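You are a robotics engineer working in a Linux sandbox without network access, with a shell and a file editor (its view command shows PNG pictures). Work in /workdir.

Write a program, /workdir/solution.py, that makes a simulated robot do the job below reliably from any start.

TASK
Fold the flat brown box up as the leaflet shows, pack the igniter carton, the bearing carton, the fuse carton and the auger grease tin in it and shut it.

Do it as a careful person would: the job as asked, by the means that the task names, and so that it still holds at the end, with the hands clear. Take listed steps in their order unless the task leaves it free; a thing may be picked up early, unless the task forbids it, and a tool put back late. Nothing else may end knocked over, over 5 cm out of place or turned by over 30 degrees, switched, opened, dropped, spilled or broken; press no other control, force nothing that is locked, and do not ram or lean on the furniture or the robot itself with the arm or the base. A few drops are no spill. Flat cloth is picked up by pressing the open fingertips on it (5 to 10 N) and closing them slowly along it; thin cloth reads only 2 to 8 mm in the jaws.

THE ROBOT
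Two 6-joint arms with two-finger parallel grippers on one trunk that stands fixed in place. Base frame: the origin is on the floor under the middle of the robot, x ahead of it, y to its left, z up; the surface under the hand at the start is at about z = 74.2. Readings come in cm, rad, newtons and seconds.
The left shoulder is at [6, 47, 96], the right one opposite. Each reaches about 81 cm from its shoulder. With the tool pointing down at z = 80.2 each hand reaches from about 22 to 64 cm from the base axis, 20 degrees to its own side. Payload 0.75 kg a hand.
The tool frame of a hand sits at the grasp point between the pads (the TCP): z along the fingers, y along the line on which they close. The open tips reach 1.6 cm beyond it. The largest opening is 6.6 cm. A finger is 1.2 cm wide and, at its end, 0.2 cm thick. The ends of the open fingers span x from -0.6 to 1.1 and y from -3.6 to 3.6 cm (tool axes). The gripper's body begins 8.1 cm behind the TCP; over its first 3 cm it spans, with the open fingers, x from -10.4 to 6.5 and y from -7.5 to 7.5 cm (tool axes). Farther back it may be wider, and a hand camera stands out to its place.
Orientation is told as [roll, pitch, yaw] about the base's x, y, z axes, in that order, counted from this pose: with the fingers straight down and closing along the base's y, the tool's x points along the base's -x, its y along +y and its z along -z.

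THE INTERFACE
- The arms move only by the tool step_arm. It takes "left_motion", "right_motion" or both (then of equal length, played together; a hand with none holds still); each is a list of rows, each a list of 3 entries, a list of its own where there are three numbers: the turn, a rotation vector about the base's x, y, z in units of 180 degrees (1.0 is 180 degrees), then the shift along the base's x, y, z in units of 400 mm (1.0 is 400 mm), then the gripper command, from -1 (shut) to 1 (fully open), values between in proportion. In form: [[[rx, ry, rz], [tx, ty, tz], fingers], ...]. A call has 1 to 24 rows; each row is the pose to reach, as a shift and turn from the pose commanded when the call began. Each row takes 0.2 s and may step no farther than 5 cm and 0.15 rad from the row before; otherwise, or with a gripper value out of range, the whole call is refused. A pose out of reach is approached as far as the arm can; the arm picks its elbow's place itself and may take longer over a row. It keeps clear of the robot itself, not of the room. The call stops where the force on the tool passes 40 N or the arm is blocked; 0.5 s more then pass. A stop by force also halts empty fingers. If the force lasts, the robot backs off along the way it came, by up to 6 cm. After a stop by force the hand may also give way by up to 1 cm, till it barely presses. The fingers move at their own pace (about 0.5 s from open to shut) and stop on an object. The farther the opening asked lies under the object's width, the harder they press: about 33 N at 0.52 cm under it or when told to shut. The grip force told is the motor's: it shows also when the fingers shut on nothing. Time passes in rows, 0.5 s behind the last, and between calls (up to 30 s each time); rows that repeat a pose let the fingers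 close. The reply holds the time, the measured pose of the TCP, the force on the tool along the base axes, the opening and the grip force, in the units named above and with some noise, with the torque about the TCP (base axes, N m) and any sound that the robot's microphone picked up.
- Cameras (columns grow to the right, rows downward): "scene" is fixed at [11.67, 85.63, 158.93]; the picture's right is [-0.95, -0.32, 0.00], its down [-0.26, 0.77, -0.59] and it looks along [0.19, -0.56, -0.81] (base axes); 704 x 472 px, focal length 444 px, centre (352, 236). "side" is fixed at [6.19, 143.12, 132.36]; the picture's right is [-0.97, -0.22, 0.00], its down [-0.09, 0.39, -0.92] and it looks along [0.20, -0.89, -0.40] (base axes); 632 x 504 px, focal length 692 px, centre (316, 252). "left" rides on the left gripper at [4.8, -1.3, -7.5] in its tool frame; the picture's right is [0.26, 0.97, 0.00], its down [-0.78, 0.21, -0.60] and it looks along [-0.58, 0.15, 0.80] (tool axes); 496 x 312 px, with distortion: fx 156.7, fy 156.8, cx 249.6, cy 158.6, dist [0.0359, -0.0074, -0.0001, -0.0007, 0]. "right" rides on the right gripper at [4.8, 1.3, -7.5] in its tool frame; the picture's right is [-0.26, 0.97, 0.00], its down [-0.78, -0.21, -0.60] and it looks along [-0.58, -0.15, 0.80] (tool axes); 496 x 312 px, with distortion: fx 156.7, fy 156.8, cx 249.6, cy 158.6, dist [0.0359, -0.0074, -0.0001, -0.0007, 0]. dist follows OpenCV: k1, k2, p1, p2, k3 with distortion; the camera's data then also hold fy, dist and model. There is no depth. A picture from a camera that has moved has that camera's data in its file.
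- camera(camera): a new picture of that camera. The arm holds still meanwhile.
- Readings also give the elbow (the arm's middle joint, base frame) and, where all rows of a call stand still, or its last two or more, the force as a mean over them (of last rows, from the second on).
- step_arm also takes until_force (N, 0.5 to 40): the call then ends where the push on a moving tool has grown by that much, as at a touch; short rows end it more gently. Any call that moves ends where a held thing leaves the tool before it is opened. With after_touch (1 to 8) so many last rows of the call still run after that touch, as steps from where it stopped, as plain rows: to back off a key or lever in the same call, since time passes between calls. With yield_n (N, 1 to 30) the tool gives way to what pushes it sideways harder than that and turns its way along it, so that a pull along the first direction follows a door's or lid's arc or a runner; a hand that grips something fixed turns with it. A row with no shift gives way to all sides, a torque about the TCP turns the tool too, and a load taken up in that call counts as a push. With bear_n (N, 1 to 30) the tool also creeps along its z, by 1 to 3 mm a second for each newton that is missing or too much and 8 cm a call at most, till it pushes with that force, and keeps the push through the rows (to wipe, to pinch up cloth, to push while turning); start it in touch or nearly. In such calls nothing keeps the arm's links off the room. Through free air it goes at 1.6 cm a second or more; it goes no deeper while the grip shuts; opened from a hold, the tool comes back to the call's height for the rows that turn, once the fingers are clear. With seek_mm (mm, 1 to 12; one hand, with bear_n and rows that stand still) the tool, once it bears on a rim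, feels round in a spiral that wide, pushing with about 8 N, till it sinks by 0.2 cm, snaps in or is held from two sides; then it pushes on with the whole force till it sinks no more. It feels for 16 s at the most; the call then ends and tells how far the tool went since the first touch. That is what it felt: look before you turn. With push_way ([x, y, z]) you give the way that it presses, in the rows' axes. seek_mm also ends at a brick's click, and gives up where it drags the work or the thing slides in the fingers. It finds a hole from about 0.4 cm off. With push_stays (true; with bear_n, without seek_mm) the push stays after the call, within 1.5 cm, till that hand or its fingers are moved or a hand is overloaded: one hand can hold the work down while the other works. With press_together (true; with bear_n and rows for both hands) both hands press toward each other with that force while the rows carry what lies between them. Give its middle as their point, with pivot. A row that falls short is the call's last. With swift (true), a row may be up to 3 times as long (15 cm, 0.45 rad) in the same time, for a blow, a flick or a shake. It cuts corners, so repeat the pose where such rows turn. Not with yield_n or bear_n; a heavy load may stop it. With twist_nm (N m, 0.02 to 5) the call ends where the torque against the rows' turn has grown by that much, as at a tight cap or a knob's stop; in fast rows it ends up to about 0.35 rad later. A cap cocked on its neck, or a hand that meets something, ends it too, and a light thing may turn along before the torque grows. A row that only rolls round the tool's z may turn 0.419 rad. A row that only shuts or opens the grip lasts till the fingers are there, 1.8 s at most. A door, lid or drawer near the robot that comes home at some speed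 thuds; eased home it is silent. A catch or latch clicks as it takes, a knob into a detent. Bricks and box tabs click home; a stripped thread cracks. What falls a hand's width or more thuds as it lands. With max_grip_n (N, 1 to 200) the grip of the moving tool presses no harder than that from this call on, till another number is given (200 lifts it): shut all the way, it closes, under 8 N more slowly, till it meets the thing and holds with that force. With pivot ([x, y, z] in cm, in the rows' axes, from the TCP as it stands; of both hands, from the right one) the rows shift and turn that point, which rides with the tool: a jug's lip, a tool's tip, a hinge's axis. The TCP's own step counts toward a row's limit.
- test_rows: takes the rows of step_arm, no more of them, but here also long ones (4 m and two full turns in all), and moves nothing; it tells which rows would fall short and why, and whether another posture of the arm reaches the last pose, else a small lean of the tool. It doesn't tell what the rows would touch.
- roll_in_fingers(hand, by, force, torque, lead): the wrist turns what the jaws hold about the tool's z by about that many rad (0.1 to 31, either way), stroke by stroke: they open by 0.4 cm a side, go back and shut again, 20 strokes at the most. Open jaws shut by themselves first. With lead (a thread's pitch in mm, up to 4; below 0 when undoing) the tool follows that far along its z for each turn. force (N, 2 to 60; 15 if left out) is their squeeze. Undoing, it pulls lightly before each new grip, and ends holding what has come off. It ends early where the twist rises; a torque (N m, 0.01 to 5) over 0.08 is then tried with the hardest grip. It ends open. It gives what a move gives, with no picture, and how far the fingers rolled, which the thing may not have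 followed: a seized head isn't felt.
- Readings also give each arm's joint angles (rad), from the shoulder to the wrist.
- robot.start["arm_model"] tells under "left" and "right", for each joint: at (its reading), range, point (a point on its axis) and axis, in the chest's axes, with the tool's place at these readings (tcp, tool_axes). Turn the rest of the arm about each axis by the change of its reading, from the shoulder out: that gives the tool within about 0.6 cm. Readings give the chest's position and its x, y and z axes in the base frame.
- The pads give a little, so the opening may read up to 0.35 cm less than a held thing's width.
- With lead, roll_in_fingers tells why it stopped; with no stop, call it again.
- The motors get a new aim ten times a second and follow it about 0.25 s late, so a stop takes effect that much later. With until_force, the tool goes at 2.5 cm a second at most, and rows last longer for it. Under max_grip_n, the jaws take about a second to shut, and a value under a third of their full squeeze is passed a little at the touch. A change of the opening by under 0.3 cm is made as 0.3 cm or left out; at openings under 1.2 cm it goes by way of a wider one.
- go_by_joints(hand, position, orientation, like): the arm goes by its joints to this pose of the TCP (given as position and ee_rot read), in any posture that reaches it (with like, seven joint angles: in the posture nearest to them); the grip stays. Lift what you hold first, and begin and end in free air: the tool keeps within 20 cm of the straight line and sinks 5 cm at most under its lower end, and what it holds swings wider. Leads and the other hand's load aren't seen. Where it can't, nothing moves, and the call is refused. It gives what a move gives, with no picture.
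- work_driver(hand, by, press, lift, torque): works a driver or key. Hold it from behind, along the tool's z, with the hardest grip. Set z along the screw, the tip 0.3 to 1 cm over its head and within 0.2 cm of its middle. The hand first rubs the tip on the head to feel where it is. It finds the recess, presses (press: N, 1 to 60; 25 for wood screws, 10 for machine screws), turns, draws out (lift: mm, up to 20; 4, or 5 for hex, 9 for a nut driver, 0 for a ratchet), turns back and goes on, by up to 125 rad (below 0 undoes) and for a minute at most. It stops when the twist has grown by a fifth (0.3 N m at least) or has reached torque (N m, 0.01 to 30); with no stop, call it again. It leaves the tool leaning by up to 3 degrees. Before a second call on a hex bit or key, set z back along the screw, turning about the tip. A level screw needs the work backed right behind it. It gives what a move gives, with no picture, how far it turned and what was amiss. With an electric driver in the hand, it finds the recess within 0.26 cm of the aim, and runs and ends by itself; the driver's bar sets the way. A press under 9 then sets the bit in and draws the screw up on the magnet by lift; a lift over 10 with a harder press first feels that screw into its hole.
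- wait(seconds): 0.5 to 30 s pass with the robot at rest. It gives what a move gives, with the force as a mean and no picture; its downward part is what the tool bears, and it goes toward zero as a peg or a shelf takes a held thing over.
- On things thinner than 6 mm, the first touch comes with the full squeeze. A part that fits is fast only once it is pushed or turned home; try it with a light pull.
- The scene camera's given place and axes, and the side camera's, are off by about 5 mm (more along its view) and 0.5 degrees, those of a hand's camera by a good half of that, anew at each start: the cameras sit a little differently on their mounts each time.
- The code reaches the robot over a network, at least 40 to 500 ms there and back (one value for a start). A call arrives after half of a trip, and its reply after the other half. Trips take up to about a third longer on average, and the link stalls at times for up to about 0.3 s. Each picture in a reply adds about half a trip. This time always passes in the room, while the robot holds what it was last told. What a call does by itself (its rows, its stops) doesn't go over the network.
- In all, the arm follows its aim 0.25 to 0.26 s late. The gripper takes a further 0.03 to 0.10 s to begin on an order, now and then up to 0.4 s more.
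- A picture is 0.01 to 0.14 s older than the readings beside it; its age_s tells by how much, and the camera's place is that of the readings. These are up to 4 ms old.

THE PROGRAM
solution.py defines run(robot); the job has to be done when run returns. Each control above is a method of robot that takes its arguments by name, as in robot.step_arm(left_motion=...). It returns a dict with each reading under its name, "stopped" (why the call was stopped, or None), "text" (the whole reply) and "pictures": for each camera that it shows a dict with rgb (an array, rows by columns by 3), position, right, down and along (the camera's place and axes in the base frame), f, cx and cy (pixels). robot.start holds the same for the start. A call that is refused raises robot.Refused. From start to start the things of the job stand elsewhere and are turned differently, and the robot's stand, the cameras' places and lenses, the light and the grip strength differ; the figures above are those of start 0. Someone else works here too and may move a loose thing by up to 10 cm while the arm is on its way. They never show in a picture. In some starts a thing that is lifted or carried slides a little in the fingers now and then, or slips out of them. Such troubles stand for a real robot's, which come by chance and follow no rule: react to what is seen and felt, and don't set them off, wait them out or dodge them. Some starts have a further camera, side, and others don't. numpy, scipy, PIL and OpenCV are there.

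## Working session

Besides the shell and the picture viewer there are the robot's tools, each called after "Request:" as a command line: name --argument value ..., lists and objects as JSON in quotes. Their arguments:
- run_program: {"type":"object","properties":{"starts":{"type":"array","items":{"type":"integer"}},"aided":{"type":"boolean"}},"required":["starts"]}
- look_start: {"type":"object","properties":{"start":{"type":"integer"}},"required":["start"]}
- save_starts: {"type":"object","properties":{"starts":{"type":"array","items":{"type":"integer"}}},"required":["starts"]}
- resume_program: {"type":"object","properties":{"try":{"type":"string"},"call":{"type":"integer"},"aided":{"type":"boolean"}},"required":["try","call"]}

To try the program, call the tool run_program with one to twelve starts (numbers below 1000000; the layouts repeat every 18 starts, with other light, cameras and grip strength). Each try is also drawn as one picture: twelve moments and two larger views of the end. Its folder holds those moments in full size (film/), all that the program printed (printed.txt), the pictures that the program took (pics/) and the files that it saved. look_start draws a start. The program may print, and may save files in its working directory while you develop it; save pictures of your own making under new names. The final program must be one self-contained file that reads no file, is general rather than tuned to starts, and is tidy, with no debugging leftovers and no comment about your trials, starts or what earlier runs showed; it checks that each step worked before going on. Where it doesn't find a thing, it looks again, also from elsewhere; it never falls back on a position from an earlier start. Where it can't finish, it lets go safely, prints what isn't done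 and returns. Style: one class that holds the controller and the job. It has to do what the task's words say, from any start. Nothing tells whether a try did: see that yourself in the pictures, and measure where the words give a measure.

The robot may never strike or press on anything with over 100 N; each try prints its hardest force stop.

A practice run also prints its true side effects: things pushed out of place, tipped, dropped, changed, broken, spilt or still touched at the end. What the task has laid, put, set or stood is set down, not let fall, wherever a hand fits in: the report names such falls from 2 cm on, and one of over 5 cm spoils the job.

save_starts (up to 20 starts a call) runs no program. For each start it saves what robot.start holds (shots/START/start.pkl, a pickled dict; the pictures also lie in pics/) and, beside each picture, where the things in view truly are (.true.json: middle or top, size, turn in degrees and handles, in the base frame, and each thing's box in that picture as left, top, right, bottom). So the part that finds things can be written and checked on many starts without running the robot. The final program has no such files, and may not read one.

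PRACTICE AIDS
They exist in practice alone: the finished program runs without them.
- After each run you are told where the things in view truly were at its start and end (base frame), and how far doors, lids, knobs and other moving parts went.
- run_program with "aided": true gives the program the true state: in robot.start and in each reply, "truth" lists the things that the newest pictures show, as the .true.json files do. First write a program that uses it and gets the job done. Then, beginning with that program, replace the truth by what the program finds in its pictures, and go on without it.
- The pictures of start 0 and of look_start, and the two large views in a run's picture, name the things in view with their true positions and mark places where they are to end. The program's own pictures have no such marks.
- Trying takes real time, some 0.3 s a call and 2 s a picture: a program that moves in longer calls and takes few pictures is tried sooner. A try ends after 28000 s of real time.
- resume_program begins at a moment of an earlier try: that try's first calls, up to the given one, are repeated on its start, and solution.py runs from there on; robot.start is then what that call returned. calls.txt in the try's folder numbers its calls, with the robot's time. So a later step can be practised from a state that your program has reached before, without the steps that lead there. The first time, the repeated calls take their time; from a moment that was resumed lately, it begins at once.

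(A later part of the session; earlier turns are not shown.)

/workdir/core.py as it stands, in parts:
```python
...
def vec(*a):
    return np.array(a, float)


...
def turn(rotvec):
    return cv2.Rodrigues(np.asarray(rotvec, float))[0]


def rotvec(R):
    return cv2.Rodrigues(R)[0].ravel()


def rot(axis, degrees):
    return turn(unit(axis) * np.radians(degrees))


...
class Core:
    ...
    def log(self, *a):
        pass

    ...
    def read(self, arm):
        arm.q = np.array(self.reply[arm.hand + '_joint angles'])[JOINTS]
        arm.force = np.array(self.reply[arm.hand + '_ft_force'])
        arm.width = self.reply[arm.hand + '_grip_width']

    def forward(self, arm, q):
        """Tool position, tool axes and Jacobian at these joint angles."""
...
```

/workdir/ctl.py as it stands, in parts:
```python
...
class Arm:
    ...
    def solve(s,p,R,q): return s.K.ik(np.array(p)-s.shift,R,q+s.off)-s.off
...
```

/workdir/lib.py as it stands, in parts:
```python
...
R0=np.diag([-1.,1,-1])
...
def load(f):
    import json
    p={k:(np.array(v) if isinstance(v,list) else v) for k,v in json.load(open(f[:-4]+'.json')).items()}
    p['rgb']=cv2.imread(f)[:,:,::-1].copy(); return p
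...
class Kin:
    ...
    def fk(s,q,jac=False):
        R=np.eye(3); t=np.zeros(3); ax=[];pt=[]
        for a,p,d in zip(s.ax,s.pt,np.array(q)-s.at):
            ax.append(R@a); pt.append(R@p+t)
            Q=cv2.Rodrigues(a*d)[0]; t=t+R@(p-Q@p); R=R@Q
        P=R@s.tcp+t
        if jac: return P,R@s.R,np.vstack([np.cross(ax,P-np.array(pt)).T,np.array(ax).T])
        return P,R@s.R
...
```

View /workdir/pics/a.png

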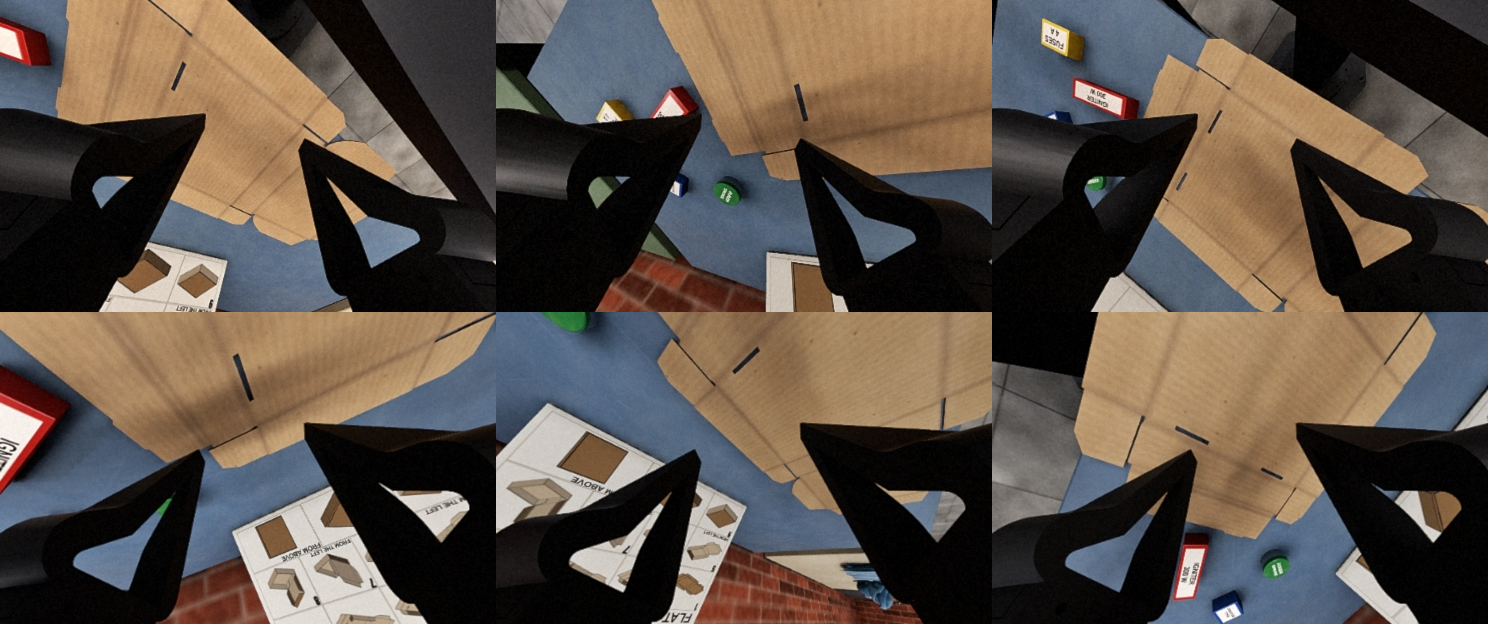

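View /workdir/pics/b.png

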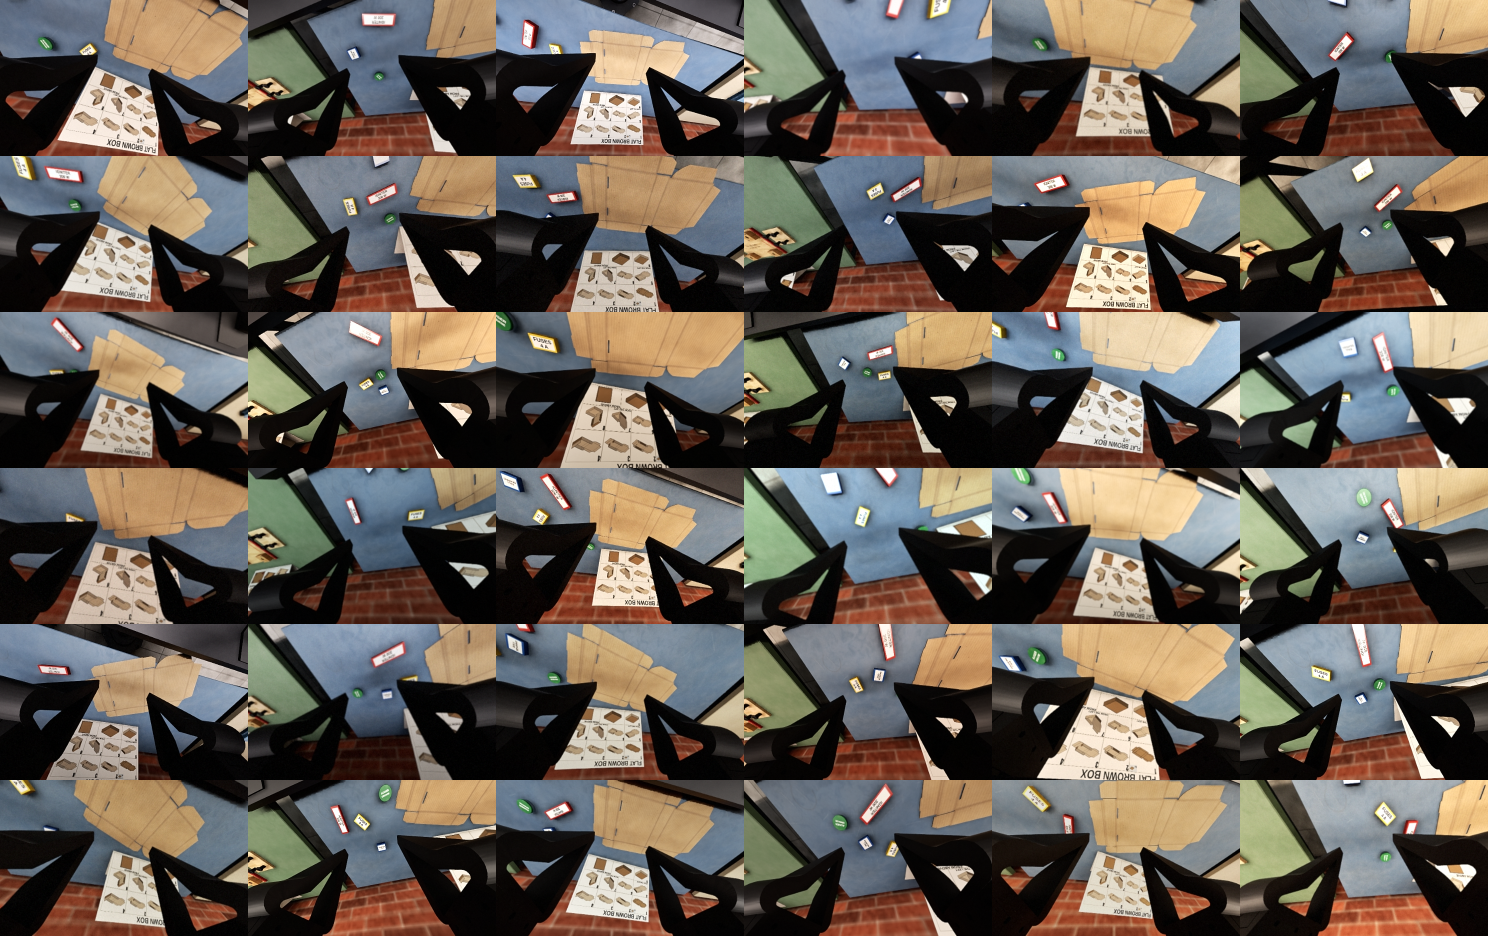

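```bash
cd /workdir && python3 - <<'E'
from lib import *
st,data=pickle.load(open('runs/005_start4/data.pkl','rb'))
print(st['arm_model']['left'])
for h in('left','right'):
    K=Kin(st['arm_model'][h],np.array(st['chest position'])); E=[]
    for hh,cmd,r,p in data:
        if hh!=h or p is None: continue
        P,R=K.fk(np.array(r[h+'_joint angles'])[K.k]); Rr=Rot.from_euler('xyz',r[h+'_ee_rot']).as_matrix()@R0; d=np.array(r[h+'_position'])-P
        C=np.column_stack([p['right'],p['down'],p['along']])
        E.append(np.r_[d,R.T@d,np.degrees(Rot.from_matrix(R.T@Rr).as_rotvec()),Rr.T@(p['position']-r[h+'_position']),(Rr.T@C).ravel()*10])
    E=np.array(E); print(h,E.mean(0),'\n  sd',E.std(0))
for i in range(0,18,3):
    s=pickle.load(open(f'shots/{i}/start.pkl','rb'))
    for h in('left','right'):
        m=s['arm_model'][h]; p=s['pictures'][h]; Rr=Rot.from_euler('xyz',s[h+'_ee_rot']).as_matrix()@R0
        print(i,h,s['chest position'],np.array(m['tcp'])+s['chest position']-s[h+'_position'],Rr.T@(p['position']-s[h+'_position']),np.array(m['point'])[1],p['f'],p['rgb'].shape,p.get('dist'))
E
```

```text
{'at': [0.94876, 0.51435, 0.0, 0.92555, 0.00192, 1.71705, 0.94789], 'range': [[-3.05433, 3.05433], [-1.81514, 1.22173], [0.0, 0.0], [0.03491, 3.10669], [-3.05433, 3.05433], [-1.8326, 2.19911], [-3.05433, 3.05433]], 'point': [[6.0, 47.0, -4.8], [6.0, 47.0, 0.0], [6.0, 47.0, 0.0], [17.62, 30.79, 23.19], [29.17, 14.68, 25.8], [34.95, 6.62, 27.11], [34.84, 6.74, 16.63]], 'axis': [[0.0, 0.0, -1.0], [0.8127, 0.5827, 0.0], [0.0, 0.0, 0.0], [0.8127, 0.5827, 0.0], [-0.5777, 0.8058, -0.1306], [0.8129, 0.5825, -0.0019], [0.0105, -0.0113, 0.9999]], 'slides': [False, False, False, False, False, False, False], 'tcp': [34.75, 6.85, 7.14], 'tool_axes': [[-1.0, 0.0003, 0.0097], [0.0004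, 0.9999, 0.0113], [-0.0097, 0.0113, -0.9999]]}
left [-0.02  0.   -0.01  0.01  0.01  0.01 -0.01  0.01 -0.01  4.83 -1.32 -7.26  2.56 -7.76 -5.77  9.67  2.05  1.53 -0.   -5.97  8.02] 
  sd [0.04 0.03 0.04 0.04 0.04 0.04 0.07 0.06 0.07 0.04 0.06 0.02 0.01 0.   0.01 0.   0.01 0.01 0.01 0.   0.  ]
right [-0.02  0.01  0.01  0.01  0.01 -0.02 -0.01 -0.01 -0.    4.79  1.28 -7.46 -2.56 -7.76 -5.77  9.67 -2.05 -1.53  0.   -5.97  8.02] 
  sd [0.03 0.03 0.04 0.04 0.04 0.03 0.06 0.06 0.06 0.02 0.06 0.02 0.01 0.   0.01 0.   0.01 0.01 0.01 0.   0.  ]
0 left [0.02, 0.0, 96.0] [ 0.02  0.01 -0.01] [ 4.76 -1.39 -7.31] [ 6. 47.  0.] 156.7 (312, 496, 3) [ 0.04 -0.01 -0.   -0.    0.  ]
0 right [0.02, 0.0, 96.0] [0.02 0.   0.02] [ 4.78  1.34 -7.49] [  6. -47.   0.] 156.7 (312, 496, 3) [ 0.04 -0.01 -0.   -0.    0.  ]
3 left [0.0, 0.01, 96.01] [-0.02  0.02  0.02] [ 4.94 -1.26 -7.34] [ 6. 47.  0.] 156.7 (312, 496, 3) [ 0.04 -0.01 -0.   -0.    0.  ]
3 right [0.0, 0.01, 96.01] [0.   0.03 0.03] [ 4.8   1.27 -7.5 ] [  6. -47.   0.] 156.7 (312, 496, 3) [ 0.04 -0.01 -0.   -0.    0.  ]
6 left [-0.02, 0.01, 96.0] [-0.04  0.03  0.01] [ 4.87 -1.18 -7.34] [ 6. 47.  0.] 156.7 (312, 496, 3) [ 0.04 -0.01 -0.   -0.    0.  ]
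6 right [-0.02, 0.01, 96.0] [-0.03  0.02 -0.01] [ 4.85  1.25 -7.46] [  6. -47.   0.] 156.7 (312, 496, 3) [ 0.04 -0.01 -0.   -0.    0.  ]
9 left [0.01, 0.01, 96.0] [0.01 0.02 0.  ] [ 4.84 -1.39 -7.32] [ 6. 47.  0.] 156.7 (312, 496, 3) [ 0.04 -0.01 -0.   -0.    0.  ]
9 right [0.01, 0.01, 96.0] [0.02 0.   0.  ] [ 4.76  1.28 -7.46] [  6. -47.   0.] 156.7 (312, 496, 3) [ 0.04 -0.01 -0.   -0.    0.  ]
12 left [-0.0, 0.0, 95.99] [-0.01  0.03  0.  ] [ 4.81 -1.13 -7.31] [ 6. 47.  0.] 156.7 (312, 496, 3) [ 0.04 -0.01 -0.   -0.    0.  ]
12 right [-0.0, 0.0, 95.99] [0.01 0.01 0.  ] [ 4.9   1.26 -7.47] [  6. -47.   0.] 156.7 (312, 496, 3) [ 0.04 -0.01 -0.   -0.    0.  ]
15 left [0.01, -0.01, 96.02] [ 0.02 -0.03  0.03] [ 4.86 -1.18 -7.29] [ 6. 47.  0.] 156.7 (312, 496, 3) [ 0.04 -0.01 -0.   -0.    0.  ]
15 right [0.01, -0.01, 96.02] [0.01 0.   0.03] [ 4.87  1.26 -7.49] [  6. -47.   0.] 156.7 (312, 496, 3) [ 0.04 -0.01 -0.   -0.    0.  ]
```

```bash
cd /workdir && python3 - <<'E'
from lib import *
import glob,json
for cam in('left','right','scene','side'):
  o=[]
  for i in list(range(18))+[22,27,32]:
    s=pickle.load(open(f'shots/{i}/start.pkl','rb'))
    if cam not in s['pictures']: continue
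    im=cv2.GaussianBlur(s['pictures'][cam]['rgb'].astype('f4'),(0,0),1.5); L=np.log(im+8); a,b=L[...,0]-L[...,1],L[...,1]-L[...,2]; lit=im.max(2)>50
    t=lit&(a>0.04)&(a<.45)&(b>.14)&(b<.7); bl=lit&(a<-.05)&(b<-.05)
    if t.sum()>3000: o.append([np.median(a[t]),np.median(b[t]),np.median(im[...,0][t]),np.median(a[bl]),np.median(b[bl]),np.median(im[...,2][bl]),np.median(im.max(2)[~lit])])
  o=np.array(o); print(cam,len(o),'\nmin',o.min(0),'\nmed',np.median(o,0),'\nmax',o.max(0))
E
```

```text
left 21 
min [  0.1    0.19 165.44  -0.18  -0.17 110.24   3.55] 
med [  0.19   0.33 200.35  -0.12  -0.11 141.55   6.67] 
max [  0.25   0.39 241.78  -0.07  -0.05 185.97  12.8 ]
right 21 
min [  0.1    0.19 152.06  -0.21  -0.19 118.8    3.13] 
med [  0.21   0.33 189.41  -0.13  -0.11 133.04   6.42] 
max [  0.37   0.42 235.47  -0.07  -0.06 179.79  15.47]
scene 21 
min [  0.1    0.19 145.35  -0.21  -0.22 105.24   6.68] 
med [  0.17   0.3  189.88  -0.13  -0.13 133.05  23.92] 
max [  0.22   0.36 253.62  -0.08  -0.05 187.97  32.73]
side 21 
min [  0.09   0.17 140.36  -0.2   -0.22 110.7   11.5 ] 
med [  0.17   0.27 191.7   -0.14  -0.12 140.74  15.66] 
max [  0.22   0.39 227.32  -0.07  -0.06 186.45  24.59]
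```

```bash
cd /workdir && cat > sight.py <<'E'
from core import *

TABLE = 74.2
CARD = 0.3


def mirrored(half):
    return half + [(-u, v) for u, v in half[::-1]]


def blank():
    """The blank's panels: name, parent, a point on the crease, the way out from it, and the outline."""
    panels = [('floor', None, (0, 0), (0, 0), mirrored([(10.15, -9.15), (10.15, 9.15)])),
              ('front', 'floor', (0, -9.15), (0, -1), mirrored([(10.3, -14.05), (10.3, -9.15)])),
              ('rim', 'front', (0, -14.05), (0, -1), mirrored([(9.8, -14.73), (9.8, -14.05)])),
              ('inner', 'rim', (0, -14.73), (0, -1), mirrored([(9.5, -19.3), (9.8, -14.73)])),
              ('back', 'floor', (0, 9.15), (0, 1), mirrored([(10.3, 9.15), (10.3, 14.09)])),
              ('lid', 'back', (0, 14.09), (0, 1), mirrored([(9.67, 14.09), (9.67, 31.4)])),
              ('flap', 'lid', (0, 31.4), (0, 1), mirrored([(9.1, 31.4), (8.1, 35.4)]))]
    for m, end in ((1, 'far '), (-1, 'near ')):
        for name, parent, crease, way, outline in (
                ('side', 'floor', (10.15, 0), (1, 0), [(10.15, -8.8), (15.08, -8.8), (15.08, 8.8), (10.15, 8.8)]),
                ('front ear', end + 'side', (0, -8.8), (0, -1), [(10.45, -8.8), (10.45, -14.7), (13.9, -14.7), (14.93, -13), (14.93, -8.8)]),
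                ('back ear', end + 'side', (0, 8.8), (0, 1), [(10.45, 8.8), (14.93, 8.8), (14.93, 13), (13.9, 14.4), (10.45, 14.4)]),
                ('wing', 'lid', (9.67, 0), (1, 0), [(9.67, 14.6), (11, 15.2), (12.5, 16.9), (13.8, 19.3), (13.8, 29.1), (9.67, 30.7)])):
            panels.append((end + name, parent, np.multiply(crease, (m, 1)), np.multiply(way, (m, 1)), np.multiply(outline, (m, 1))[::m]))
    return panels


PANELS = blank()
STATE = ['x', 'y', 'yaw'] + [panel[0] for panel in PANELS[1:]]


class Sight:
    def open_eyes(self):
        self.box = np.zeros(len(STATE))
        self.cameras = {name: self.new_camera(name, picture) for name, picture in self.robot.start['pictures'].items()}
        self.outlines = [self.outline(np.array(panel[4], float)) for panel in PANELS]
        self.owner = np.concatenate([[i] * len(o) for i, o in enumerate(self.outlines)])
        self.plain = np.vstack(self.outlines)

    def outline(self, corners):
        """Points along a panel's edges: u, v, the edge's direction and whether it is clear of the corners."""
        points = []
        for a, b in zip(corners, np.roll(corners, -1, 0)):
            length = np.linalg.norm(b - a)
            steps = np.linspace(0, length, int(length / 0.55) + 2)[:-1]
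            points += [(*(a + s * (b - a) / length), *((b - a) / length), s > 0) for s in steps]
        return np.array(points)

    def new_camera(self, name, picture):
        arm = self.arms.get(name)
        p, R = self.forward(arm, arm.q)[:2] if arm else (np.zeros(3), np.eye(3))
        u, _, vt = np.linalg.svd(np.column_stack([picture[k] for k in ('right', 'down', 'along')]))
        doubt = np.r_[[.3] * 3, np.radians([.35] * 3), [.3] * 3, np.radians([1.5, 1, 1, 3, 2, 3])] if arm else np.r_[[.7] * 3, np.radians([.6] * 3)]
        return SimpleNamespace(name=name, arm=arm, place=R.T @ (picture['position'] - p), axes=R.T @ u @ vt, doubt=doubt, error=0 * doubt)

    def new_view(self, name, picture):
        """A picture without distortion, and where it shows card and where something else."""
        K = np.array([[picture['f'], 0, picture['cx'] - .5], [0, picture.get('fy', picture['f']), picture['cy'] - .5], [0, 0, 1]])
        rgb = picture['rgb'].astype(np.float32)
        if 'dist' in picture:
            rgb = cv2.undistort(rgb, K, np.array(picture['dist'], float))
        rgb = cv2.GaussianBlur(rgb, (0, 0), 0.8)
        red, green, blue = np.log(rgb + 8).transpose(2, 0, 1)
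        a, b, light = red - green, green - blue, rgb.max(2)
        card = (light > 40) & (b > 0.13) & (b < 0.8) & (a > 0.03) & (a < b + 0.1)
        other = ~card & (a + b < 0.2) & (light > np.where(a + b < -0.12, 45, 85))
        camera = self.cameras[name]
        return SimpleNamespace(camera=camera, q=camera.arm.q if camera.arm else None, K=K, rgb=rgb, a=a, b=b, nudge=np.zeros(6),
                               warmth=rgb[..., 0] - rgb[..., 2], sign=card.astype(np.float32) - other)

    def view_pose(self, view, change=0):
        camera, error = view.camera, view.camera.error + change
        p, R = camera.place + error[:3], turn(error[3:6]) @ camera.axes
        if camera.arm:
            P, Q, _ = self.forward(camera.arm, view.q + error[9:])
            p, R = P + error[6:9] + Q @ p, Q @ R
        return p + R @ view.nudge[:3], R @ turn(view.nudge[3:])

    def project(self, view, points, pose=None):
        p, R = pose or self.view_pose(view)
        seen = (points - p) @ R @ view.K.T
        return seen[..., :2] / np.maximum(seen[..., 2:], 0.5), seen[..., 2]

    def frames(self, box):
        """For each panel, the turn and shift that take it from the flat drawing to the room."""
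        frames = {'floor': (rot(Z, box[2]), vec(box[0], box[1], TABLE + CARD / 2))}
        for (name, parent, crease, way, _), angle in zip(PANELS[1:], box[3:]):
            (R, t), Q, crease = frames[parent], turn(vec(way[1], -way[0], 0) * np.radians(angle)), vec(*crease, 0)
            frames[name] = R @ Q, t + R @ (crease - Q @ crease)
        return frames

    def shape(self, box):
        """Edge points of all panels in the room, with their panels' axes."""
        R, t = (np.array(part)[self.owner] for part in zip(*self.frames(box).values()))
        return t + R[:, :, 0] * self.plain[:, :1] + R[:, :, 1] * self.plain[:, 1:2], R

    def silhouette(self, view, points, R, pose=None):
        pixels, depth = self.project(view, points[:, None] + vec(-.5, .5)[:, None] * CARD * R[:, None, :, 2], pose)
        mask = np.zeros(view.sign.shape, np.uint8)
        pixels, ahead = np.round(pixels * 4).astype(np.int32), depth.min(1) > 0.5
        for i in range(len(PANELS)):
            corners = pixels[ahead & (self.owner == i)].reshape(-1, 2)
            if len(corners):
                cv2.fillConvexPoly(mask, cv2.convexHull(corners), 1, shift=2)
        return mask

    def edges(self, view, points, R, reach):
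        """Match the model's silhouette to card edges within reach pixels.

        Gives the matched points' numbers, their offsets to the card's face, and slopes whose product
        with a point in the camera's axes is its distance from its edge in pixels."""
        pose = self.view_pose(view)
        along = R[:, :, 0] * self.plain[:, 2:3] + R[:, :, 1] * self.plain[:, 3:4]
        out = np.cross(along, points - pose[0])
        out *= np.sign(np.sum(out * np.cross(along, R[:, :, 2]), 1))[:, None]
        face = CARD / 2 * np.sign(np.sum(out * R[:, :, 2], 1))[:, None] * R[:, :, 2]
        pixels, depth = self.project(view, points + face, pose)
        normal = (out @ pose[1])[:, :2]
        normal /= np.linalg.norm(normal, axis=1, keepdims=True) + 1e-9

        def profile(image, which, steps, border):
            at = (pixels[which, None] + steps[:, None] * normal[which, None]).astype(np.float32)
            return cv2.remap(image, at, None, cv2.INTER_LINEAR, borderValue=border)

        mask = self.silhouette(view, points, R, pose)
        which = np.flatnonzero((profile(mask, slice(None), vec(2, 4, 6), 1).max(1) == 0) & (depth > 3) & (self.plain[:, 4] > 0))
        if not len(which):
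            return which, face[which], face[which]
        steps = np.arange(-reach - 4, reach + 4.1, 0.5)
        warmth, sign = profile(view.warmth, which, steps, 0), profile(view.sign, which, steps, 0)
        drop = warmth[:, 7:-9] - warmth[:, 9:-7]
        peak = np.zeros(drop.shape, bool)
        peak[:, 1:-1] = (drop[:, 1:-1] >= drop[:, :-2]) & (drop[:, 1:-1] > drop[:, 2:])
        score = drop * peak * (sign[:, 3:-13] > .9) * (sign[:, 14:-2] < -.9) * (sign[:, 16:] < -.9) / (1 + (steps[8:-8] / reach) ** 2)
        rows = np.flatnonzero(score.max(1) > 3)
        best, which = score[rows].argmax(1), which[rows]
        before, top, after = (drop[rows, best + k] for k in (-1, 0, 1))
        found = pixels[which] + (steps[8:-8][best] + (before - after) / (before - 2 * top + after) / 4)[:, None] * normal[which]
        lines = np.column_stack([normal[which], -np.sum(normal[which] * found, 1)])
        return which, face[which], lines @ view.K / depth[which, None]

    def adjust(self, views, doubt, reaches=(8, 5, 3, 3), tune=False, wobble=1.):
        """Fit the box's state, and with tune the cameras' and arms' errors, to the edges in views.

        doubt tells how far each number of the state may be off; the same is returned for after the fit."""
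        free = np.flatnonzero(doubt)
        cameras = {v.camera.name: v.camera for v in views if tune}
        start = dict(zip(cameras, len(free) + np.cumsum([0] + [len(c.error) for c in cameras.values()])))
        prior = np.concatenate([doubt[free]] + [c.doubt for c in cameras.values()] + [wobble * np.r_[[.06] * 3, [.002] * 3]] * len(views))
        expected = self.box.copy()
        for reach in reaches:
            points, R = self.shape(self.box)
            moves = np.array([self.shape(self.box + .01 * e)[0] - points for e in np.eye(len(STATE))[free]]) / .01
            rows, gaps = [], []
            for i, view in enumerate(views):
                which, face, slopes = self.edges(view, points, R, reach)
                p, Q = self.view_pose(view)
                seen = (points[which] + face - p) @ Q
                J, twist = np.zeros((len(which), len(prior))), -np.hstack([slopes, np.cross(seen, slopes)])
                J[:, :len(free)] = np.sum(moves[:, which] * (slopes @ Q.T), 2).T
                for k, change in enumerate(1e-4 * np.eye(len(view.camera.error)) if tune else ()):
                    moved, turned = self.view_pose(view, change)
                    J[:, start[view.camera.name] + k] = twist @ np.r_[(moved - p) @ Q, rotvec(Q.T @ turned)] / 1e-4
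                J[:, len(prior) - 6 * (len(views) - i):][:, :6] = twist
                rows.append(J)
                gaps.append(np.sum(slopes * seen, 1))
                view.gaps, view.which = gaps[-1], which
            J, gap = np.vstack(rows) * prior, np.concatenate(gaps)
            now = np.concatenate([(self.box - expected)[free]] + [c.error for c in cameras.values()] + [v.nudge for v in views]) / prior
            step = np.zeros(len(prior))
            for scale in reach / vec(2, 4, 6, 6):
                weight = 1 / (scale ** 2 + (gap + J @ step) ** 2) / 4
                H = (J.T * weight) @ J + np.eye(len(prior))
                step = -np.linalg.solve(H, J.T @ (weight * gap) + now)
            step *= prior
            self.box[free] += step[:len(free)]
            for name, camera in cameras.items():
                camera.error = camera.error + step[start[name]:][:len(camera.error)]
            for view, nudge in zip(views, step[-6 * len(views):].reshape(-1, 6)):
                view.nudge = view.nudge + nudge
        self.spread = np.sqrt(np.diag(np.linalg.inv(H))) * prior
        doubt = doubt.copy()
        doubt[free] = self.spread[:len(free)]
        return doubt
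E
cat > t1.py <<'E'
from sight import *
import pickle,time
np.set_printoptions(precision=2,suppress=True,linewidth=200)
class S(Sight,Core): pass
st,data=pickle.load(open('runs/005_start4/data.pkl','rb'))
s=S(SimpleNamespace(start=st)); s.open_eyes(); views=[s.new_view(n,p) for n,p in st['pictures'].items()]
for h,cmd,r,p in data:
    if p is None: continue
    s.reply=r; s.read(s.arms[h]); views.append(s.new_view(h,p))
s.box[:3]=36,10,5; d=np.zeros(len(STATE)); d[:3]=5,5,10
def rep():
    print(s.box[:3],[ (len(v.gaps),round(1.48*float(np.median(np.abs(v.gaps))),2)) for v in V if len(v.gaps)][:12])
    for n,c in s.cameras.items(): print(' ',n,c.error[:3],np.degrees(c.error[3:6]),c.error[6:9],np.degrees(c.error[9:]))
    print('  nudge',np.std([v.nudge*[1,1,1,57,57,57] for v in V],0),'all',1.48*np.median(np.abs(np.concatenate([v.gaps for v in V]))))
t=time.time(); V=views[:4]; s.adjust(V,d,(24,18,12,8,5,3,3),True); rep(); print(time.time()-t)
V=views[:4]+views[4::3]; s.adjust(V,d,(12,8,5,3,3),True); rep(); print(time.time()-t)
s.adjust(V,d,(3,3,3),True,.05); rep()
pickle.dump((s.cameras,s.box,V),open('/tmp/t1.pkl','wb'))
E
python3 t1.py
```

```text
[36.16  9.15  3.42] [(97, 0.15), (74, 0.35), (183, 0.23), (218, 0.19)]
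  scene [-0.19 -0.22  0.07] [-0.01  0.01  0.22] [] []
  right [-0.02  0.04 -0.01] [ 0.06 -0.01  0.01] [0.02 0.04 0.01] [ 0.1   0.3   0.05 -3.2   0.37  1.02]
  left [-0.01  0.07 -0.  ] [0.04 0.02 0.05] [0.01 0.07 0.  ] [-0.11 -0.34 -0.12  2.26 -0.19 -4.07]
  side [-0.03 -0.37 -0.15] [ 0.22 -0.01  0.01] [] []
  nudge [0. 0. 0. 0. 0. 0.] all 0.1975260269589822
0.16138339042663574
[36.46  9.04  3.36] [(95, 0.16), (72, 0.28), (182, 0.25), (216, 0.19), (149, 0.34), (66, 0.43), (95, 0.32), (88, 0.29), (80, 0.44), (109, 0.29), (115, 0.25), (89, 0.3)]
  scene [-0.13 -0.24  0.07] [-0.03 -0.04  0.17] [] []
  right [-0.15 -0.17 -0.06] [-0.07  0.31  0.05] [-0.05  0.26 -0.17] [ 1.11  0.37 -0.07 -4.31  0.16  2.3 ]
  left [ 0.13 -0.22 -0.39] [0.15 0.2  0.09] [ 0.06 -0.14  0.17] [-0.76 -0.3   0.71  2.05 -0.99 -4.75]
  side [ 0.09 -0.44 -0.18] [ 0.23 -0.03 -0.06] [] []
  nudge [0.02 0.03 0.02 0.06 0.04 0.04] all 0.2537811815565794
0.9115705490112305
[36.29  9.    3.32] [(96, 0.14), (72, 0.31), (182, 0.52), (218, 0.16), (146, 0.35), (65, 0.86), (95, 0.35), (88, 0.5), (81, 1.27), (109, 0.34), (116, 0.33), (90, 0.38)]
  scene [-0.19 -0.25  0.11] [-0.03  0.03  0.13] [] []
  right [-0.14 -0.25 -0.13] [-0.26  0.36  0.06] [ 0.05  0.29 -0.29] [ 1.25  0.12  0.2  -4.28  0.26  2.45]
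  left [ 0.12 -0.17 -0.51] [0.24 0.19 0.08] [ 0.01 -0.16  0.07] [-0.69 -0.26  0.61  2.15 -0.82 -4.79]
  side [-0.14 -0.48 -0.21] [ 0.25 -0.03 -0.09] [] []
  nudge [0. 0. 0. 0. 0. 0.] all 0.42103049635441264
```

```bash
cd /workdir && cat > t2.py <<'E'
exec(open('t1.py').read().split('t=time.time()')[0])
s.cameras,s.box,_=pickle.load(open('/tmp/t1.pkl','rb'))
for v in views: v.camera=s.cameras[v.camera.name]
V=views; s.adjust(V,d,(8,5,3,3),True,2); rep()
P,R=s.shape(s.box); acc={}
for v in V:
    w,face,sl=s.edges(v,P,R,3); p,Q=s.view_pose(v); gap=np.sum(sl*((P[w]+face-p)@Q),1)
    out=np.cross(R[w,:,0]*s.plain[w,2:3]+R[w,:,1]*s.plain[w,3:4],Z); k=np.sum((sl@Q.T)*out,1)
    for i,g,kk,f in zip(w,gap,k,face[:,2]):
        acc.setdefault((PANELS[s.owner[i]][0],tuple(s.plain[i,2:4].round(2)),np.sign(s.plain[i,0]) if abs(s.plain[i,3])>.1 else 0),[]).append((-g/kk,kk,f,g))
for k,a in acc.items():
    a=np.array(a); f=lambda m:f'{np.median(a[m,0]):5.2f} ({m.sum()})' if m.sum()>3 else '-'
    print(k[0],*k[1],k[2],'top',f((a[:,2]>0)&(a[:,1]>4)),'bot',f((a[:,2]<0)&(a[:,1]>4)),'far px',np.median(a[a[:,1]<=4,3]).round(2))
S_=24; u,v_=np.meshgrid(np.arange(-17,17,1/S_),np.arange(37,-21,-1/S_)); Rf,t=s.frames(s.box)['floor']; W=t+np.stack([u,v_,0*u+.15],-1)@Rf.T; A=np.zeros(u.shape+(3,)); wt=np.zeros(u.shape)+1e-20
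for v in V:
    px,z=s.project(v,W); im=cv2.remap(v.rgb,px.astype('f4'),None,cv2.INTER_CUBIC); dd=W-s.view_pose(v)[0]; r=np.linalg.norm(dd,axis=2)
    w=(z>1)*(cv2.erode(im.max(2),np.ones((15,15)))>22)*(15/r*np.abs(dd[...,2])/r)**8; A+=im*w[...,None]; wt+=w
im=(A/wt[...,None]).clip(0,255).astype('u1')
for p in PANELS:
    for c in p[4]: cv2.circle(im,(int((c[0]+17)*S_),int((37-c[1])*S_)),2,(255,0,0),-1)
cv2.imwrite('pics/a.png',np.rot90(im)[:,:,::-1])
E
python3 t2.py 2>&1 | grep -v Warn
```

```text
  return _methods._mean(a, axis=axis, dtype=dtype,
  ret = ret.dtype.type(ret / rcount)
[36.64  9.08  3.33] [(95, 0.15), (73, 0.27), (181, 0.25), (216, 0.17), (150, 0.3), (146, 0.24), (140, 0.26), (66, 0.4), (58, 0.41), (66, 0.41), (93, 0.24), (91, 0.2)]
  scene [-0.09 -0.15  0.02] [-0.03 -0.07  0.14] [] []
  right [-0.15 -0.15 -0.04] [-0.01  0.36  0.04] [-0.08  0.24 -0.2 ] [ 1.01  0.5  -0.35 -4.4   0.17  2.24]
  left [ 0.07 -0.26 -0.35] [0.04 0.26 0.09] [ 0.06 -0.14  0.26] [-0.83 -0.15  0.62  1.94 -1.1  -4.76]
  side [ 0.19 -0.4  -0.15] [ 0.2  -0.03 -0.08] [] []
  nudge [0.04 0.04 0.04 0.07 0.07 0.07] all 0.22934630093971178
inner 0.07 -1.0 -1.0 top  0.02 (204) bot  0.02 (32) far px 0.09
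inner 1.0 0.0 0 top  0.01 (1251) bot  0.04 (23) far px -0.19
flap -0.24 0.97 1.0 top - bot - far px -0.09
flap -1.0 0.0 0 top - bot - far px -0.02
flap -0.24 -0.97 -1.0 top -0.02 (35) bot - far px -0.02
far side 0.0 1.0 1.0 top  0.00 (1270) bot - far px 0.03
far back ear 0.0 1.0 1.0 top -0.04 (140) bot - far px 0.19
far back ear -0.59 0.81 1.0 top -0.06 (43) bot - far px 0.27
far back ear -1.0 0.0 0 top  0.17 (73) bot - far px -0.46
near front ear 1.0 0.0 0 top -0.00 (136) bot - far px 0.19
near wing -0.93 -0.36 -1.0 top -0.01 (16) bot - far px 0.02
inner 0.07 1.0 1.0 top  0.08 (312) bot - far px -0.3
far front ear 1.0 0.0 0 top -0.01 (226) bot -0.01 (30) far px 0.15
far front ear 0.52 0.86 1.0 top -0.11 (73) bot - far px 0.41
far front ear 0.0 1.0 1.0 top -0.05 (233) bot - far px 0.18
lid 0.0 1.0 1.0 top - bot - far px -0.47
lid -1.0 0.0 0 top - bot - far px -0.48
far wing 0.0 1.0 1.0 top  0.01 (117) bot - far px 0.01
far wing -0.93 0.36 1.0 top  0.02 (20) bot - far px -0.07
near back ear -1.0 0.0 0 top  0.10 (64) bot - far px nan
near back ear -0.59 -0.81 -1.0 top -0.11 (31) bot - far px nan
near wing 0.0 -1.0 -1.0 top  0.00 (116) bot  0.02 (16) far px nan
near wing 0.48 -0.88 -1.0 top - bot  0.03 (36) far px nan
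near wing 0.66 -0.75 -1.0 top - bot  0.04 (30) far px nan
front 1.0 0.0 0 top  0.16 (8) bot - far px -0.67
near side 0.0 -1.0 -1.0 top -0.01 (131) bot -0.02 (13) far px nan
near back ear 0.0 -1.0 -1.0 top -0.05 (84) bot -0.05 (7) far px nan
far wing 0.66 0.75 1.0 top  0.02 (48) bot  0.02 (12) far px 0.35
far wing 0.48 0.88 1.0 top  0.01 (46) bot  0.01 (24) far px 0.1
near front ear 0.0 -1.0 -1.0 top -0.08 (55) bot - far px nan
near front ear 0.52 -0.86 -1.0 top -0.17 (39) bot - far px nan
rim 0.0 1.0 1.0 top  0.02 (4) bot - far px 0.28
rim 0.0 -1.0 -1.0 top  0.00 (8) bot  0.02 (5) far px nan
lid 0.0 -1.0 -1.0 top - bot - far px nan
far side -1.0 0.0 0 top - bot - far px -0.82
near front ear 0.0 1.0 -1.0 top - bot - far px nan
```

View /workdir/pics/a.png

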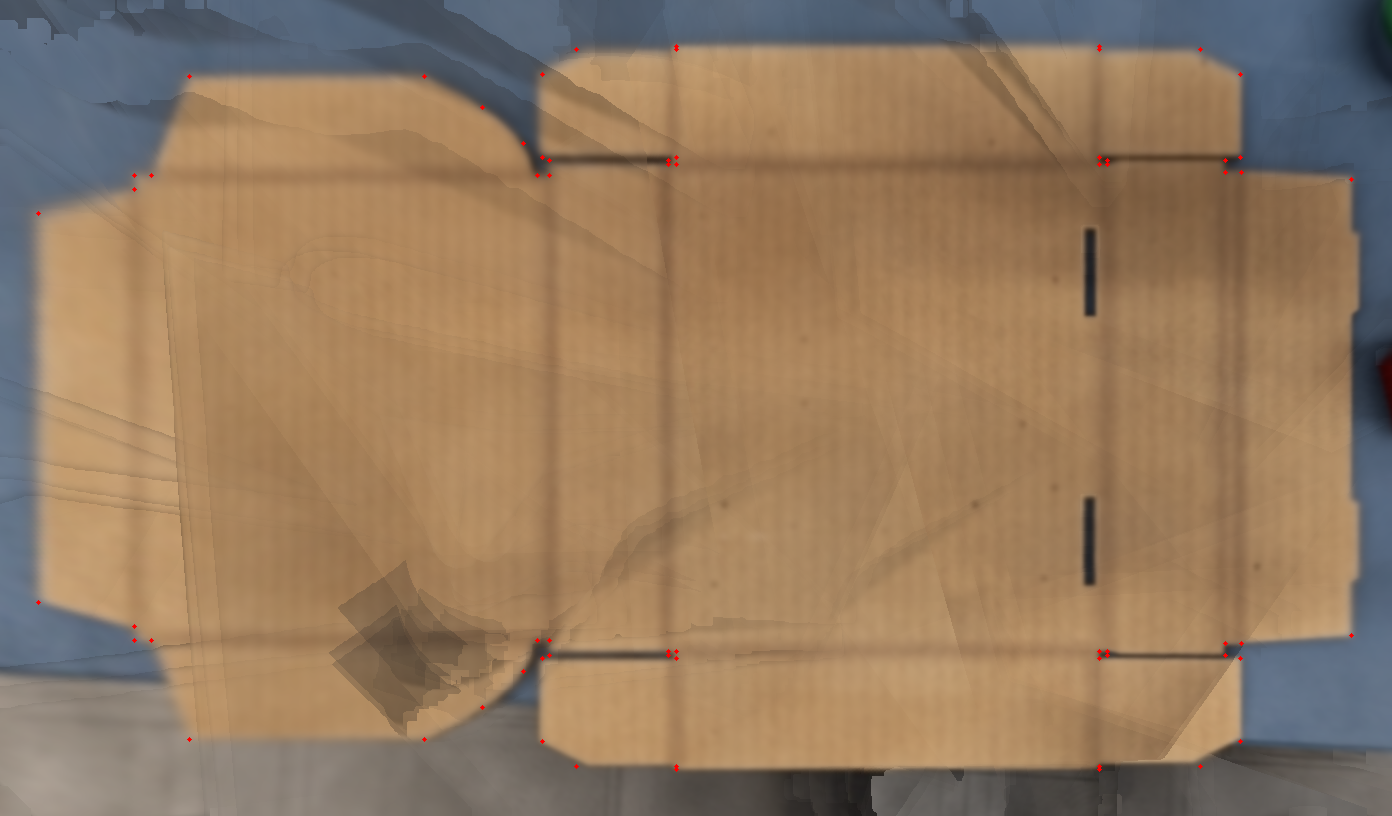

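```bash
cd /workdir && python3 - <<'E'
s=open('sight.py').read()
s=s.replace("mirrored([(9.5, -19.3), (9.8, -14.73)])","mirrored([(3.8, -19.3), (4.05, -19.6), (7.25, -19.6), (7.5, -19.3), (9.53, -19.3), (9.85, -14.73)])")
s=s.replace("(13.9, -14.7), (14.93, -13), (14.93, -8.8)","(13.85, -14.7), (14.87, -12.85), (14.87, -8.8)").replace("(14.93, 8.8), (14.93, 13), (13.9, 14.4), (10.45, 14.4)","(14.87, 8.8), (14.87, 12.7), (13.85, 14.53), (10.45, 14.53)")
s=s.replace("(9.8, -14.73), (9.8, -14.05)","(9.85, -14.73), (9.85, -14.05)")
open('sight.py','w').write(s)
E
cat > t3.py <<'E'
exec(open('t1.py').read().split('t=time.time()')[0])
s.cameras,s.box,_=pickle.load(open('/tmp/t1.pkl','rb'))
for v in views: v.camera=s.cameras[v.camera.name]
V=views; s.box[:3]=36.32,9.42,3.45; d[:3]=1e-3; s.adjust(V,d,(8,5,3,3,3),True,2); rep()
G={}
def grav(arm,q):
    p,R,J=s.forward(arm,q); c=p-11*R[:,2]-1.*R[:,0]; return (J[:3]+np.cross(J[3:].T,c-p).T).T@-Z/30
def vp(s,view,change=0):
    camera, e = view.camera, view.camera.error + change
    p, R = camera.place + e[:3], turn(e[3:6]) @ camera.axes
    if camera.arm:
        if id(view) not in G: G[id(view)]=grav(camera.arm,view.q)
        g=G[id(view)]; q=view.q
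        P, Q, _ = s.forward(camera.arm, q + e[9:15]+e[15:21]*g+e[21:27]*(q-[1,.6,1.3,0,.9,.5])+e[27:33]*np.tanh(g/.02)+e[33:39]*view.dirn)
        p, R = P + e[6:9] + Q @ p, Q @ R
    return p + R @ view.nudge[:3], R @ turn(view.nudge[3:])
for v in V: v.dirn=np.zeros(6)
k=4; last={}
for h,cmd,r,p in data:
    q=np.array(r[h+'_joint angles'])[JOINTS]; q0,sl=last.get(h,(q,np.zeros(6))); sl=np.clip(sl+(q-q0)/.004,-1,1); last[h]=q,sl
    if p is not None: V[k].dirn=sl; k+=1
S.view_pose=vp; base={n:(c.doubt.copy(),c.error.copy()) for n,c in s.cameras.items()}
for use in('','o','g','k','s','b','og','ok','os','ob','ogksb'):
    for n in HANDS:
        c=s.cameras[n]; c.doubt=np.r_[base[n][0],np.radians([1.5 if u in use else 1e-5 for u in 'gksb' for _ in range(6)])]; c.doubt[6:9]=1 if 'o' in use else 1e-4; c.error=np.r_[base[n][1],np.zeros(24)]
    s.adjust(V,d,(4,3,3),True,1)
    print(use.ljust(5),*[np.sqrt(np.mean([(v.nudge*[10,10,10,57,57,57])**2 for v in V if v.camera.name==n],0)) for n in HANDS],round(1.48*np.median(np.abs(np.concatenate([v.gaps for v in V]))),3))
    if len(use)<2:
      for n in HANDS:
        e=s.cameras[n].error; print('      ',e[:3],np.degrees(e[3:6]),np.degrees(e[9:15]),e[6:9] if 'o' in use else '',*[np.degrees(e[15+6*i:21+6*i]) for i,u in enumerate('gksb') if u in use])
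E
python3 t3.py
```

```text
[36.32  9.42  3.45] [(95, 0.11), (63, 0.15), (172, 0.16), (213, 0.13), (138, 0.2), (139, 0.17), (127, 0.22), (47, 0.13), (44, 0.14), (47, 0.16), (87, 0.14), (87, 0.15)]
  scene [-0.12 -0.14  0.06] [ 0.02 -0.02  0.23] [] []
  right [-0.14 -0.13 -0.01] [0.01 0.32 0.04] [-0.23  0.52 -0.11] [ 1.18  0.55 -0.4  -4.37  0.26  2.32]
  left [ 0.09 -0.24 -0.37] [0.07 0.23 0.09] [-0.21  0.2   0.21] [-0.84 -0.23  0.63  2.04 -1.01 -4.74]
  side [ 0.07 -0.09 -0.23] [ 0.22 -0.04 -0.  ] [] []
  nudge [0.03 0.04 0.03 0.07 0.07 0.06] all 0.14277618197489972
      [0.29 0.4  0.27 0.06 0.05 0.03] [0.25 0.33 0.17 0.07 0.04 0.06] 0.182
       [ 0.14 -0.2  -0.52] [0.16 0.2  0.08] [-0.83 -0.57  1.01  2.09 -0.93 -4.77] 
       [-0.2  -0.09  0.06] [0.11 0.48 0.04] [ 1.54  1.05 -1.23 -4.23  0.5   2.52] 
o     [0.24 0.33 0.23 0.05 0.05 0.04] [0.25 0.27 0.21 0.06 0.05 0.04] 0.163
       [ 0.08 -0.23 -0.44] [0.07 0.24 0.09] [-0.87 -0.13  0.51  2.1  -0.97 -4.79] [-0.23  0.22  0.17]
       [-0.14 -0.15 -0.06] [-0.01  0.33  0.04] [ 1.15  0.4  -0.22 -4.31  0.26  2.26] [-0.18  0.6  -0.19]
g     [0.22 0.32 0.22 0.04 0.04 0.03] [0.27 0.3  0.2  0.07 0.04 0.06] 0.177
       [ 0.06 -0.24 -0.37] [0.04 0.24 0.09] [-0.83 -1.61  1.32  2.11 -1.06 -4.73]  [ 0.    0.46 -0.04  0.62  1.3  -0.06]
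       [-0.18 -0.1  -0.03] [0.08 0.45 0.04] [ 1.55  1.56 -1.22 -4.24  0.53  2.54]  [ 0.   -0.19 -0.16 -0.43 -0.    0.05]
k     [0.21 0.3  0.2  0.04 0.04 0.04] [0.22 0.29 0.22 0.06 0.04 0.05] 0.173
       [ 0.08 -0.24 -0.43] [0.07 0.22 0.09] [-0.85 -0.78  1.32  2.12 -0.99 -4.77]  [-0.06  0.12 -0.26 -0.05 -0.24  0.04]
       [-0.17 -0.08 -0.12] [0.14 0.42 0.04] [ 1.52  1.34 -1.34 -4.21  0.37  2.51]  [-0.32 -0.28  0.05  0.34 -0.04  0.08]
s     [0.28 0.41 0.28 0.06 0.05 0.03] [0.26 0.33 0.19 0.07 0.05 0.06] 0.178
       [ 0.14 -0.2  -0.52] [0.15 0.19 0.08] [-0.83 -0.18  0.31  2.1  -0.92 -4.79]  [ 0.   -0.4   0.7   0.02  0.01  0.03]
       [-0.2  -0.08  0.07] [0.13 0.45 0.04] [ 1.54  0.31 -0.36 -4.2   0.39  2.52]  [ 0.    0.71 -0.81 -0.03  0.08  0.19]
b     [0.27 0.38 0.26 0.05 0.04 0.03] [0.24 0.33 0.18 0.07 0.04 0.06] 0.18
       [ 0.13 -0.21 -0.5 ] [0.12 0.21 0.09] [-0.84 -0.63  1.06  2.13 -0.95 -4.81]  [ 0.01  0.04  0.01  0.02 -0.02  0.01]
       [-0.2  -0.09  0.04] [0.09 0.47 0.04] [ 1.55  1.09 -1.27 -4.25  0.51  2.54]  [-0.01 -0.01  0.01  0.   -0.03  0.02]
og    [0.23 0.31 0.2  0.05 0.04 0.04] [0.25 0.28 0.19 0.06 0.05 0.05] 0.172
ok    [0.22 0.31 0.2  0.04 0.04 0.04] [0.24 0.26 0.2  0.05 0.05 0.04] 0.164
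os    [0.25 0.33 0.22 0.05 0.05 0.03] [0.25 0.26 0.2  0.05 0.05 0.04] 0.167
ob    [0.23 0.31 0.23 0.04 0.05 0.04] [0.23 0.26 0.2  0.05 0.04 0.04] 0.162
ogksb [0.2  0.29 0.2  0.04 0.04 0.04] [0.21 0.25 0.19 0.05 0.04 0.04] 0.174
```

```bash
cd /workdir && cat > t4.py <<'E'
exec(open('t1.py').read().split('t=time.time()')[0])
s.cameras,s.box,_=pickle.load(open('/tmp/t1.pkl','rb'))
for v in views: v.camera=s.cameras[v.camera.name]
V=views; pl=s.plain.copy(); oe=S.edges
for n in HANDS: s.cameras[n].doubt[6:9]=1e-4
for bias in(0,.15,.3):
  def ed(s,view,P,R,reach):
    w,f,sl=oe(s,view,P,R,reach); z=s.project(view,P[w]+f)[1]; sl=sl.copy(); sl[:,2]+=bias/z; return w,f,sl
  S.edges=ed
  for su,sv in((1,1),(.996,.996),(1.004,1.004),(.996,1),(1,.996)):
    s.plain[:,:2]=pl[:,:2]*[su,sv]; s.adjust(V,d,(4,3,3),True,1)
    g=np.concatenate([v.gaps for v in V]); cost=np.mean(np.log(1+(g/.5)**2))*len(g)/8; nd=sum(np.sum((v.nudge/np.r_[[.06]*3,[.002]*3])**2) for v in V)/2
    print(bias,su,sv,s.box[:3],round(cost,1),round(nd,1),len(g),*[(s.cameras[n].error[:3],np.degrees(s.cameras[n].error[9:12])) for n in HANDS])
E
python3 t4.py
```

```text
0 1 1 [36.5   9.06  3.42] 122.3 40.6 6581 (array([ 0.1 , -0.26, -0.49]), array([-0.75, -0.18,  0.37])) (array([-0.16, -0.12,  0.03]), array([ 1.26,  0.78, -0.69]))
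0 0.996 0.996 [36.49  9.03  3.44] 125.4 45.3 6582 (array([ 0.08, -0.26, -0.45]), array([-0.76, -0.11,  0.35])) (array([-0.17, -0.13,  0.04]), array([ 1.25,  0.88, -0.76]))
0 1.004 1.004 [36.5   9.09  3.39] 123.1 39.6 6574 (array([ 0.11, -0.26, -0.53]), array([-0.75, -0.24,  0.38])) (array([-0.15, -0.11,  0.02]), array([ 1.27,  0.67, -0.61]))
0 0.996 1 [36.46  9.07  3.45] 113.2 41.4 6581 (array([ 0.07, -0.26, -0.48]), array([-0.77, -0.12,  0.34])) (array([-0.15, -0.15,  0.08]), array([ 1.27,  0.73, -0.59]))
0 1 0.996 [36.53  9.01  3.4 ] 160.5 47.5 6580 (array([ 0.1 , -0.25, -0.48]), array([-0.74, -0.14,  0.36])) (array([-0.19, -0.1 , -0.02]), array([ 1.22,  0.92, -0.85]))
0.15 1 1 [36.51  9.05  3.4 ] 116.6 39.5 6570 (array([ 0.11, -0.26, -0.5 ]), array([-0.75, -0.17,  0.34])) (array([-0.14, -0.12,  0.03]), array([ 1.25,  0.75, -0.67]))
0.15 0.996 0.996 [36.51  9.02  3.42] 116.5 42.6 6574 (array([ 0.09, -0.25, -0.46]), array([-0.75, -0.11,  0.32])) (array([-0.16, -0.12,  0.04]), array([ 1.23,  0.85, -0.75]))
0.15 1.004 1.004 [36.5   9.09  3.37] 117.8 39.4 6562 (array([ 0.13, -0.26, -0.54]), array([-0.74, -0.25,  0.37])) (array([-0.13, -0.11,  0.02]), array([ 1.26,  0.64, -0.59]))
0.15 0.996 1 [36.47  9.06  3.43] 100.1 38.4 6563 (array([ 0.09, -0.26, -0.48]), array([-0.77, -0.13,  0.32])) (array([-0.14, -0.15,  0.08]), array([ 1.26,  0.7 , -0.56]))
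0.15 1 0.996 [36.54  9.01  3.38] 158.5 46.8 6577 (array([ 0.12, -0.25, -0.48]), array([-0.73, -0.16,  0.35])) (array([-0.18, -0.09, -0.02]), array([ 1.21,  0.89, -0.84]))
0.3 1 1 [36.52  9.06  3.38] 113.8 38.4 6558 (array([ 0.13, -0.25, -0.51]), array([-0.75, -0.19,  0.32])) (array([-0.13, -0.11,  0.04]), array([ 1.23,  0.71, -0.64]))
0.3 0.996 0.996 [36.53  9.03  3.41] 113.1 40.9 6560 (array([ 0.11, -0.25, -0.46]), array([-0.75, -0.13,  0.31])) (array([-0.14, -0.12,  0.05]), array([ 1.22,  0.82, -0.74]))
0.3 1.004 1.004 [36.52  9.09  3.36] 116.5 39.4 6558 (array([ 0.15, -0.26, -0.56]), array([-0.74, -0.25,  0.34])) (array([-0.12, -0.1 ,  0.02]), array([ 1.25,  0.6 , -0.56]))
0.3 0.996 1 [36.49  9.07  3.42] 94.6 36.2 6559 (array([ 0.1 , -0.26, -0.49]), array([-0.77, -0.13,  0.3 ])) (array([-0.12, -0.14,  0.09]), array([ 1.25,  0.67, -0.56]))
0.3 1 0.996 [36.57  9.02  3.36] 158.1 46.6 6561 (array([ 0.13, -0.25, -0.5 ]), array([-0.73, -0.16,  0.32])) (array([-0.16, -0.08, -0.01]), array([ 1.2 ,  0.86, -0.82]))
```

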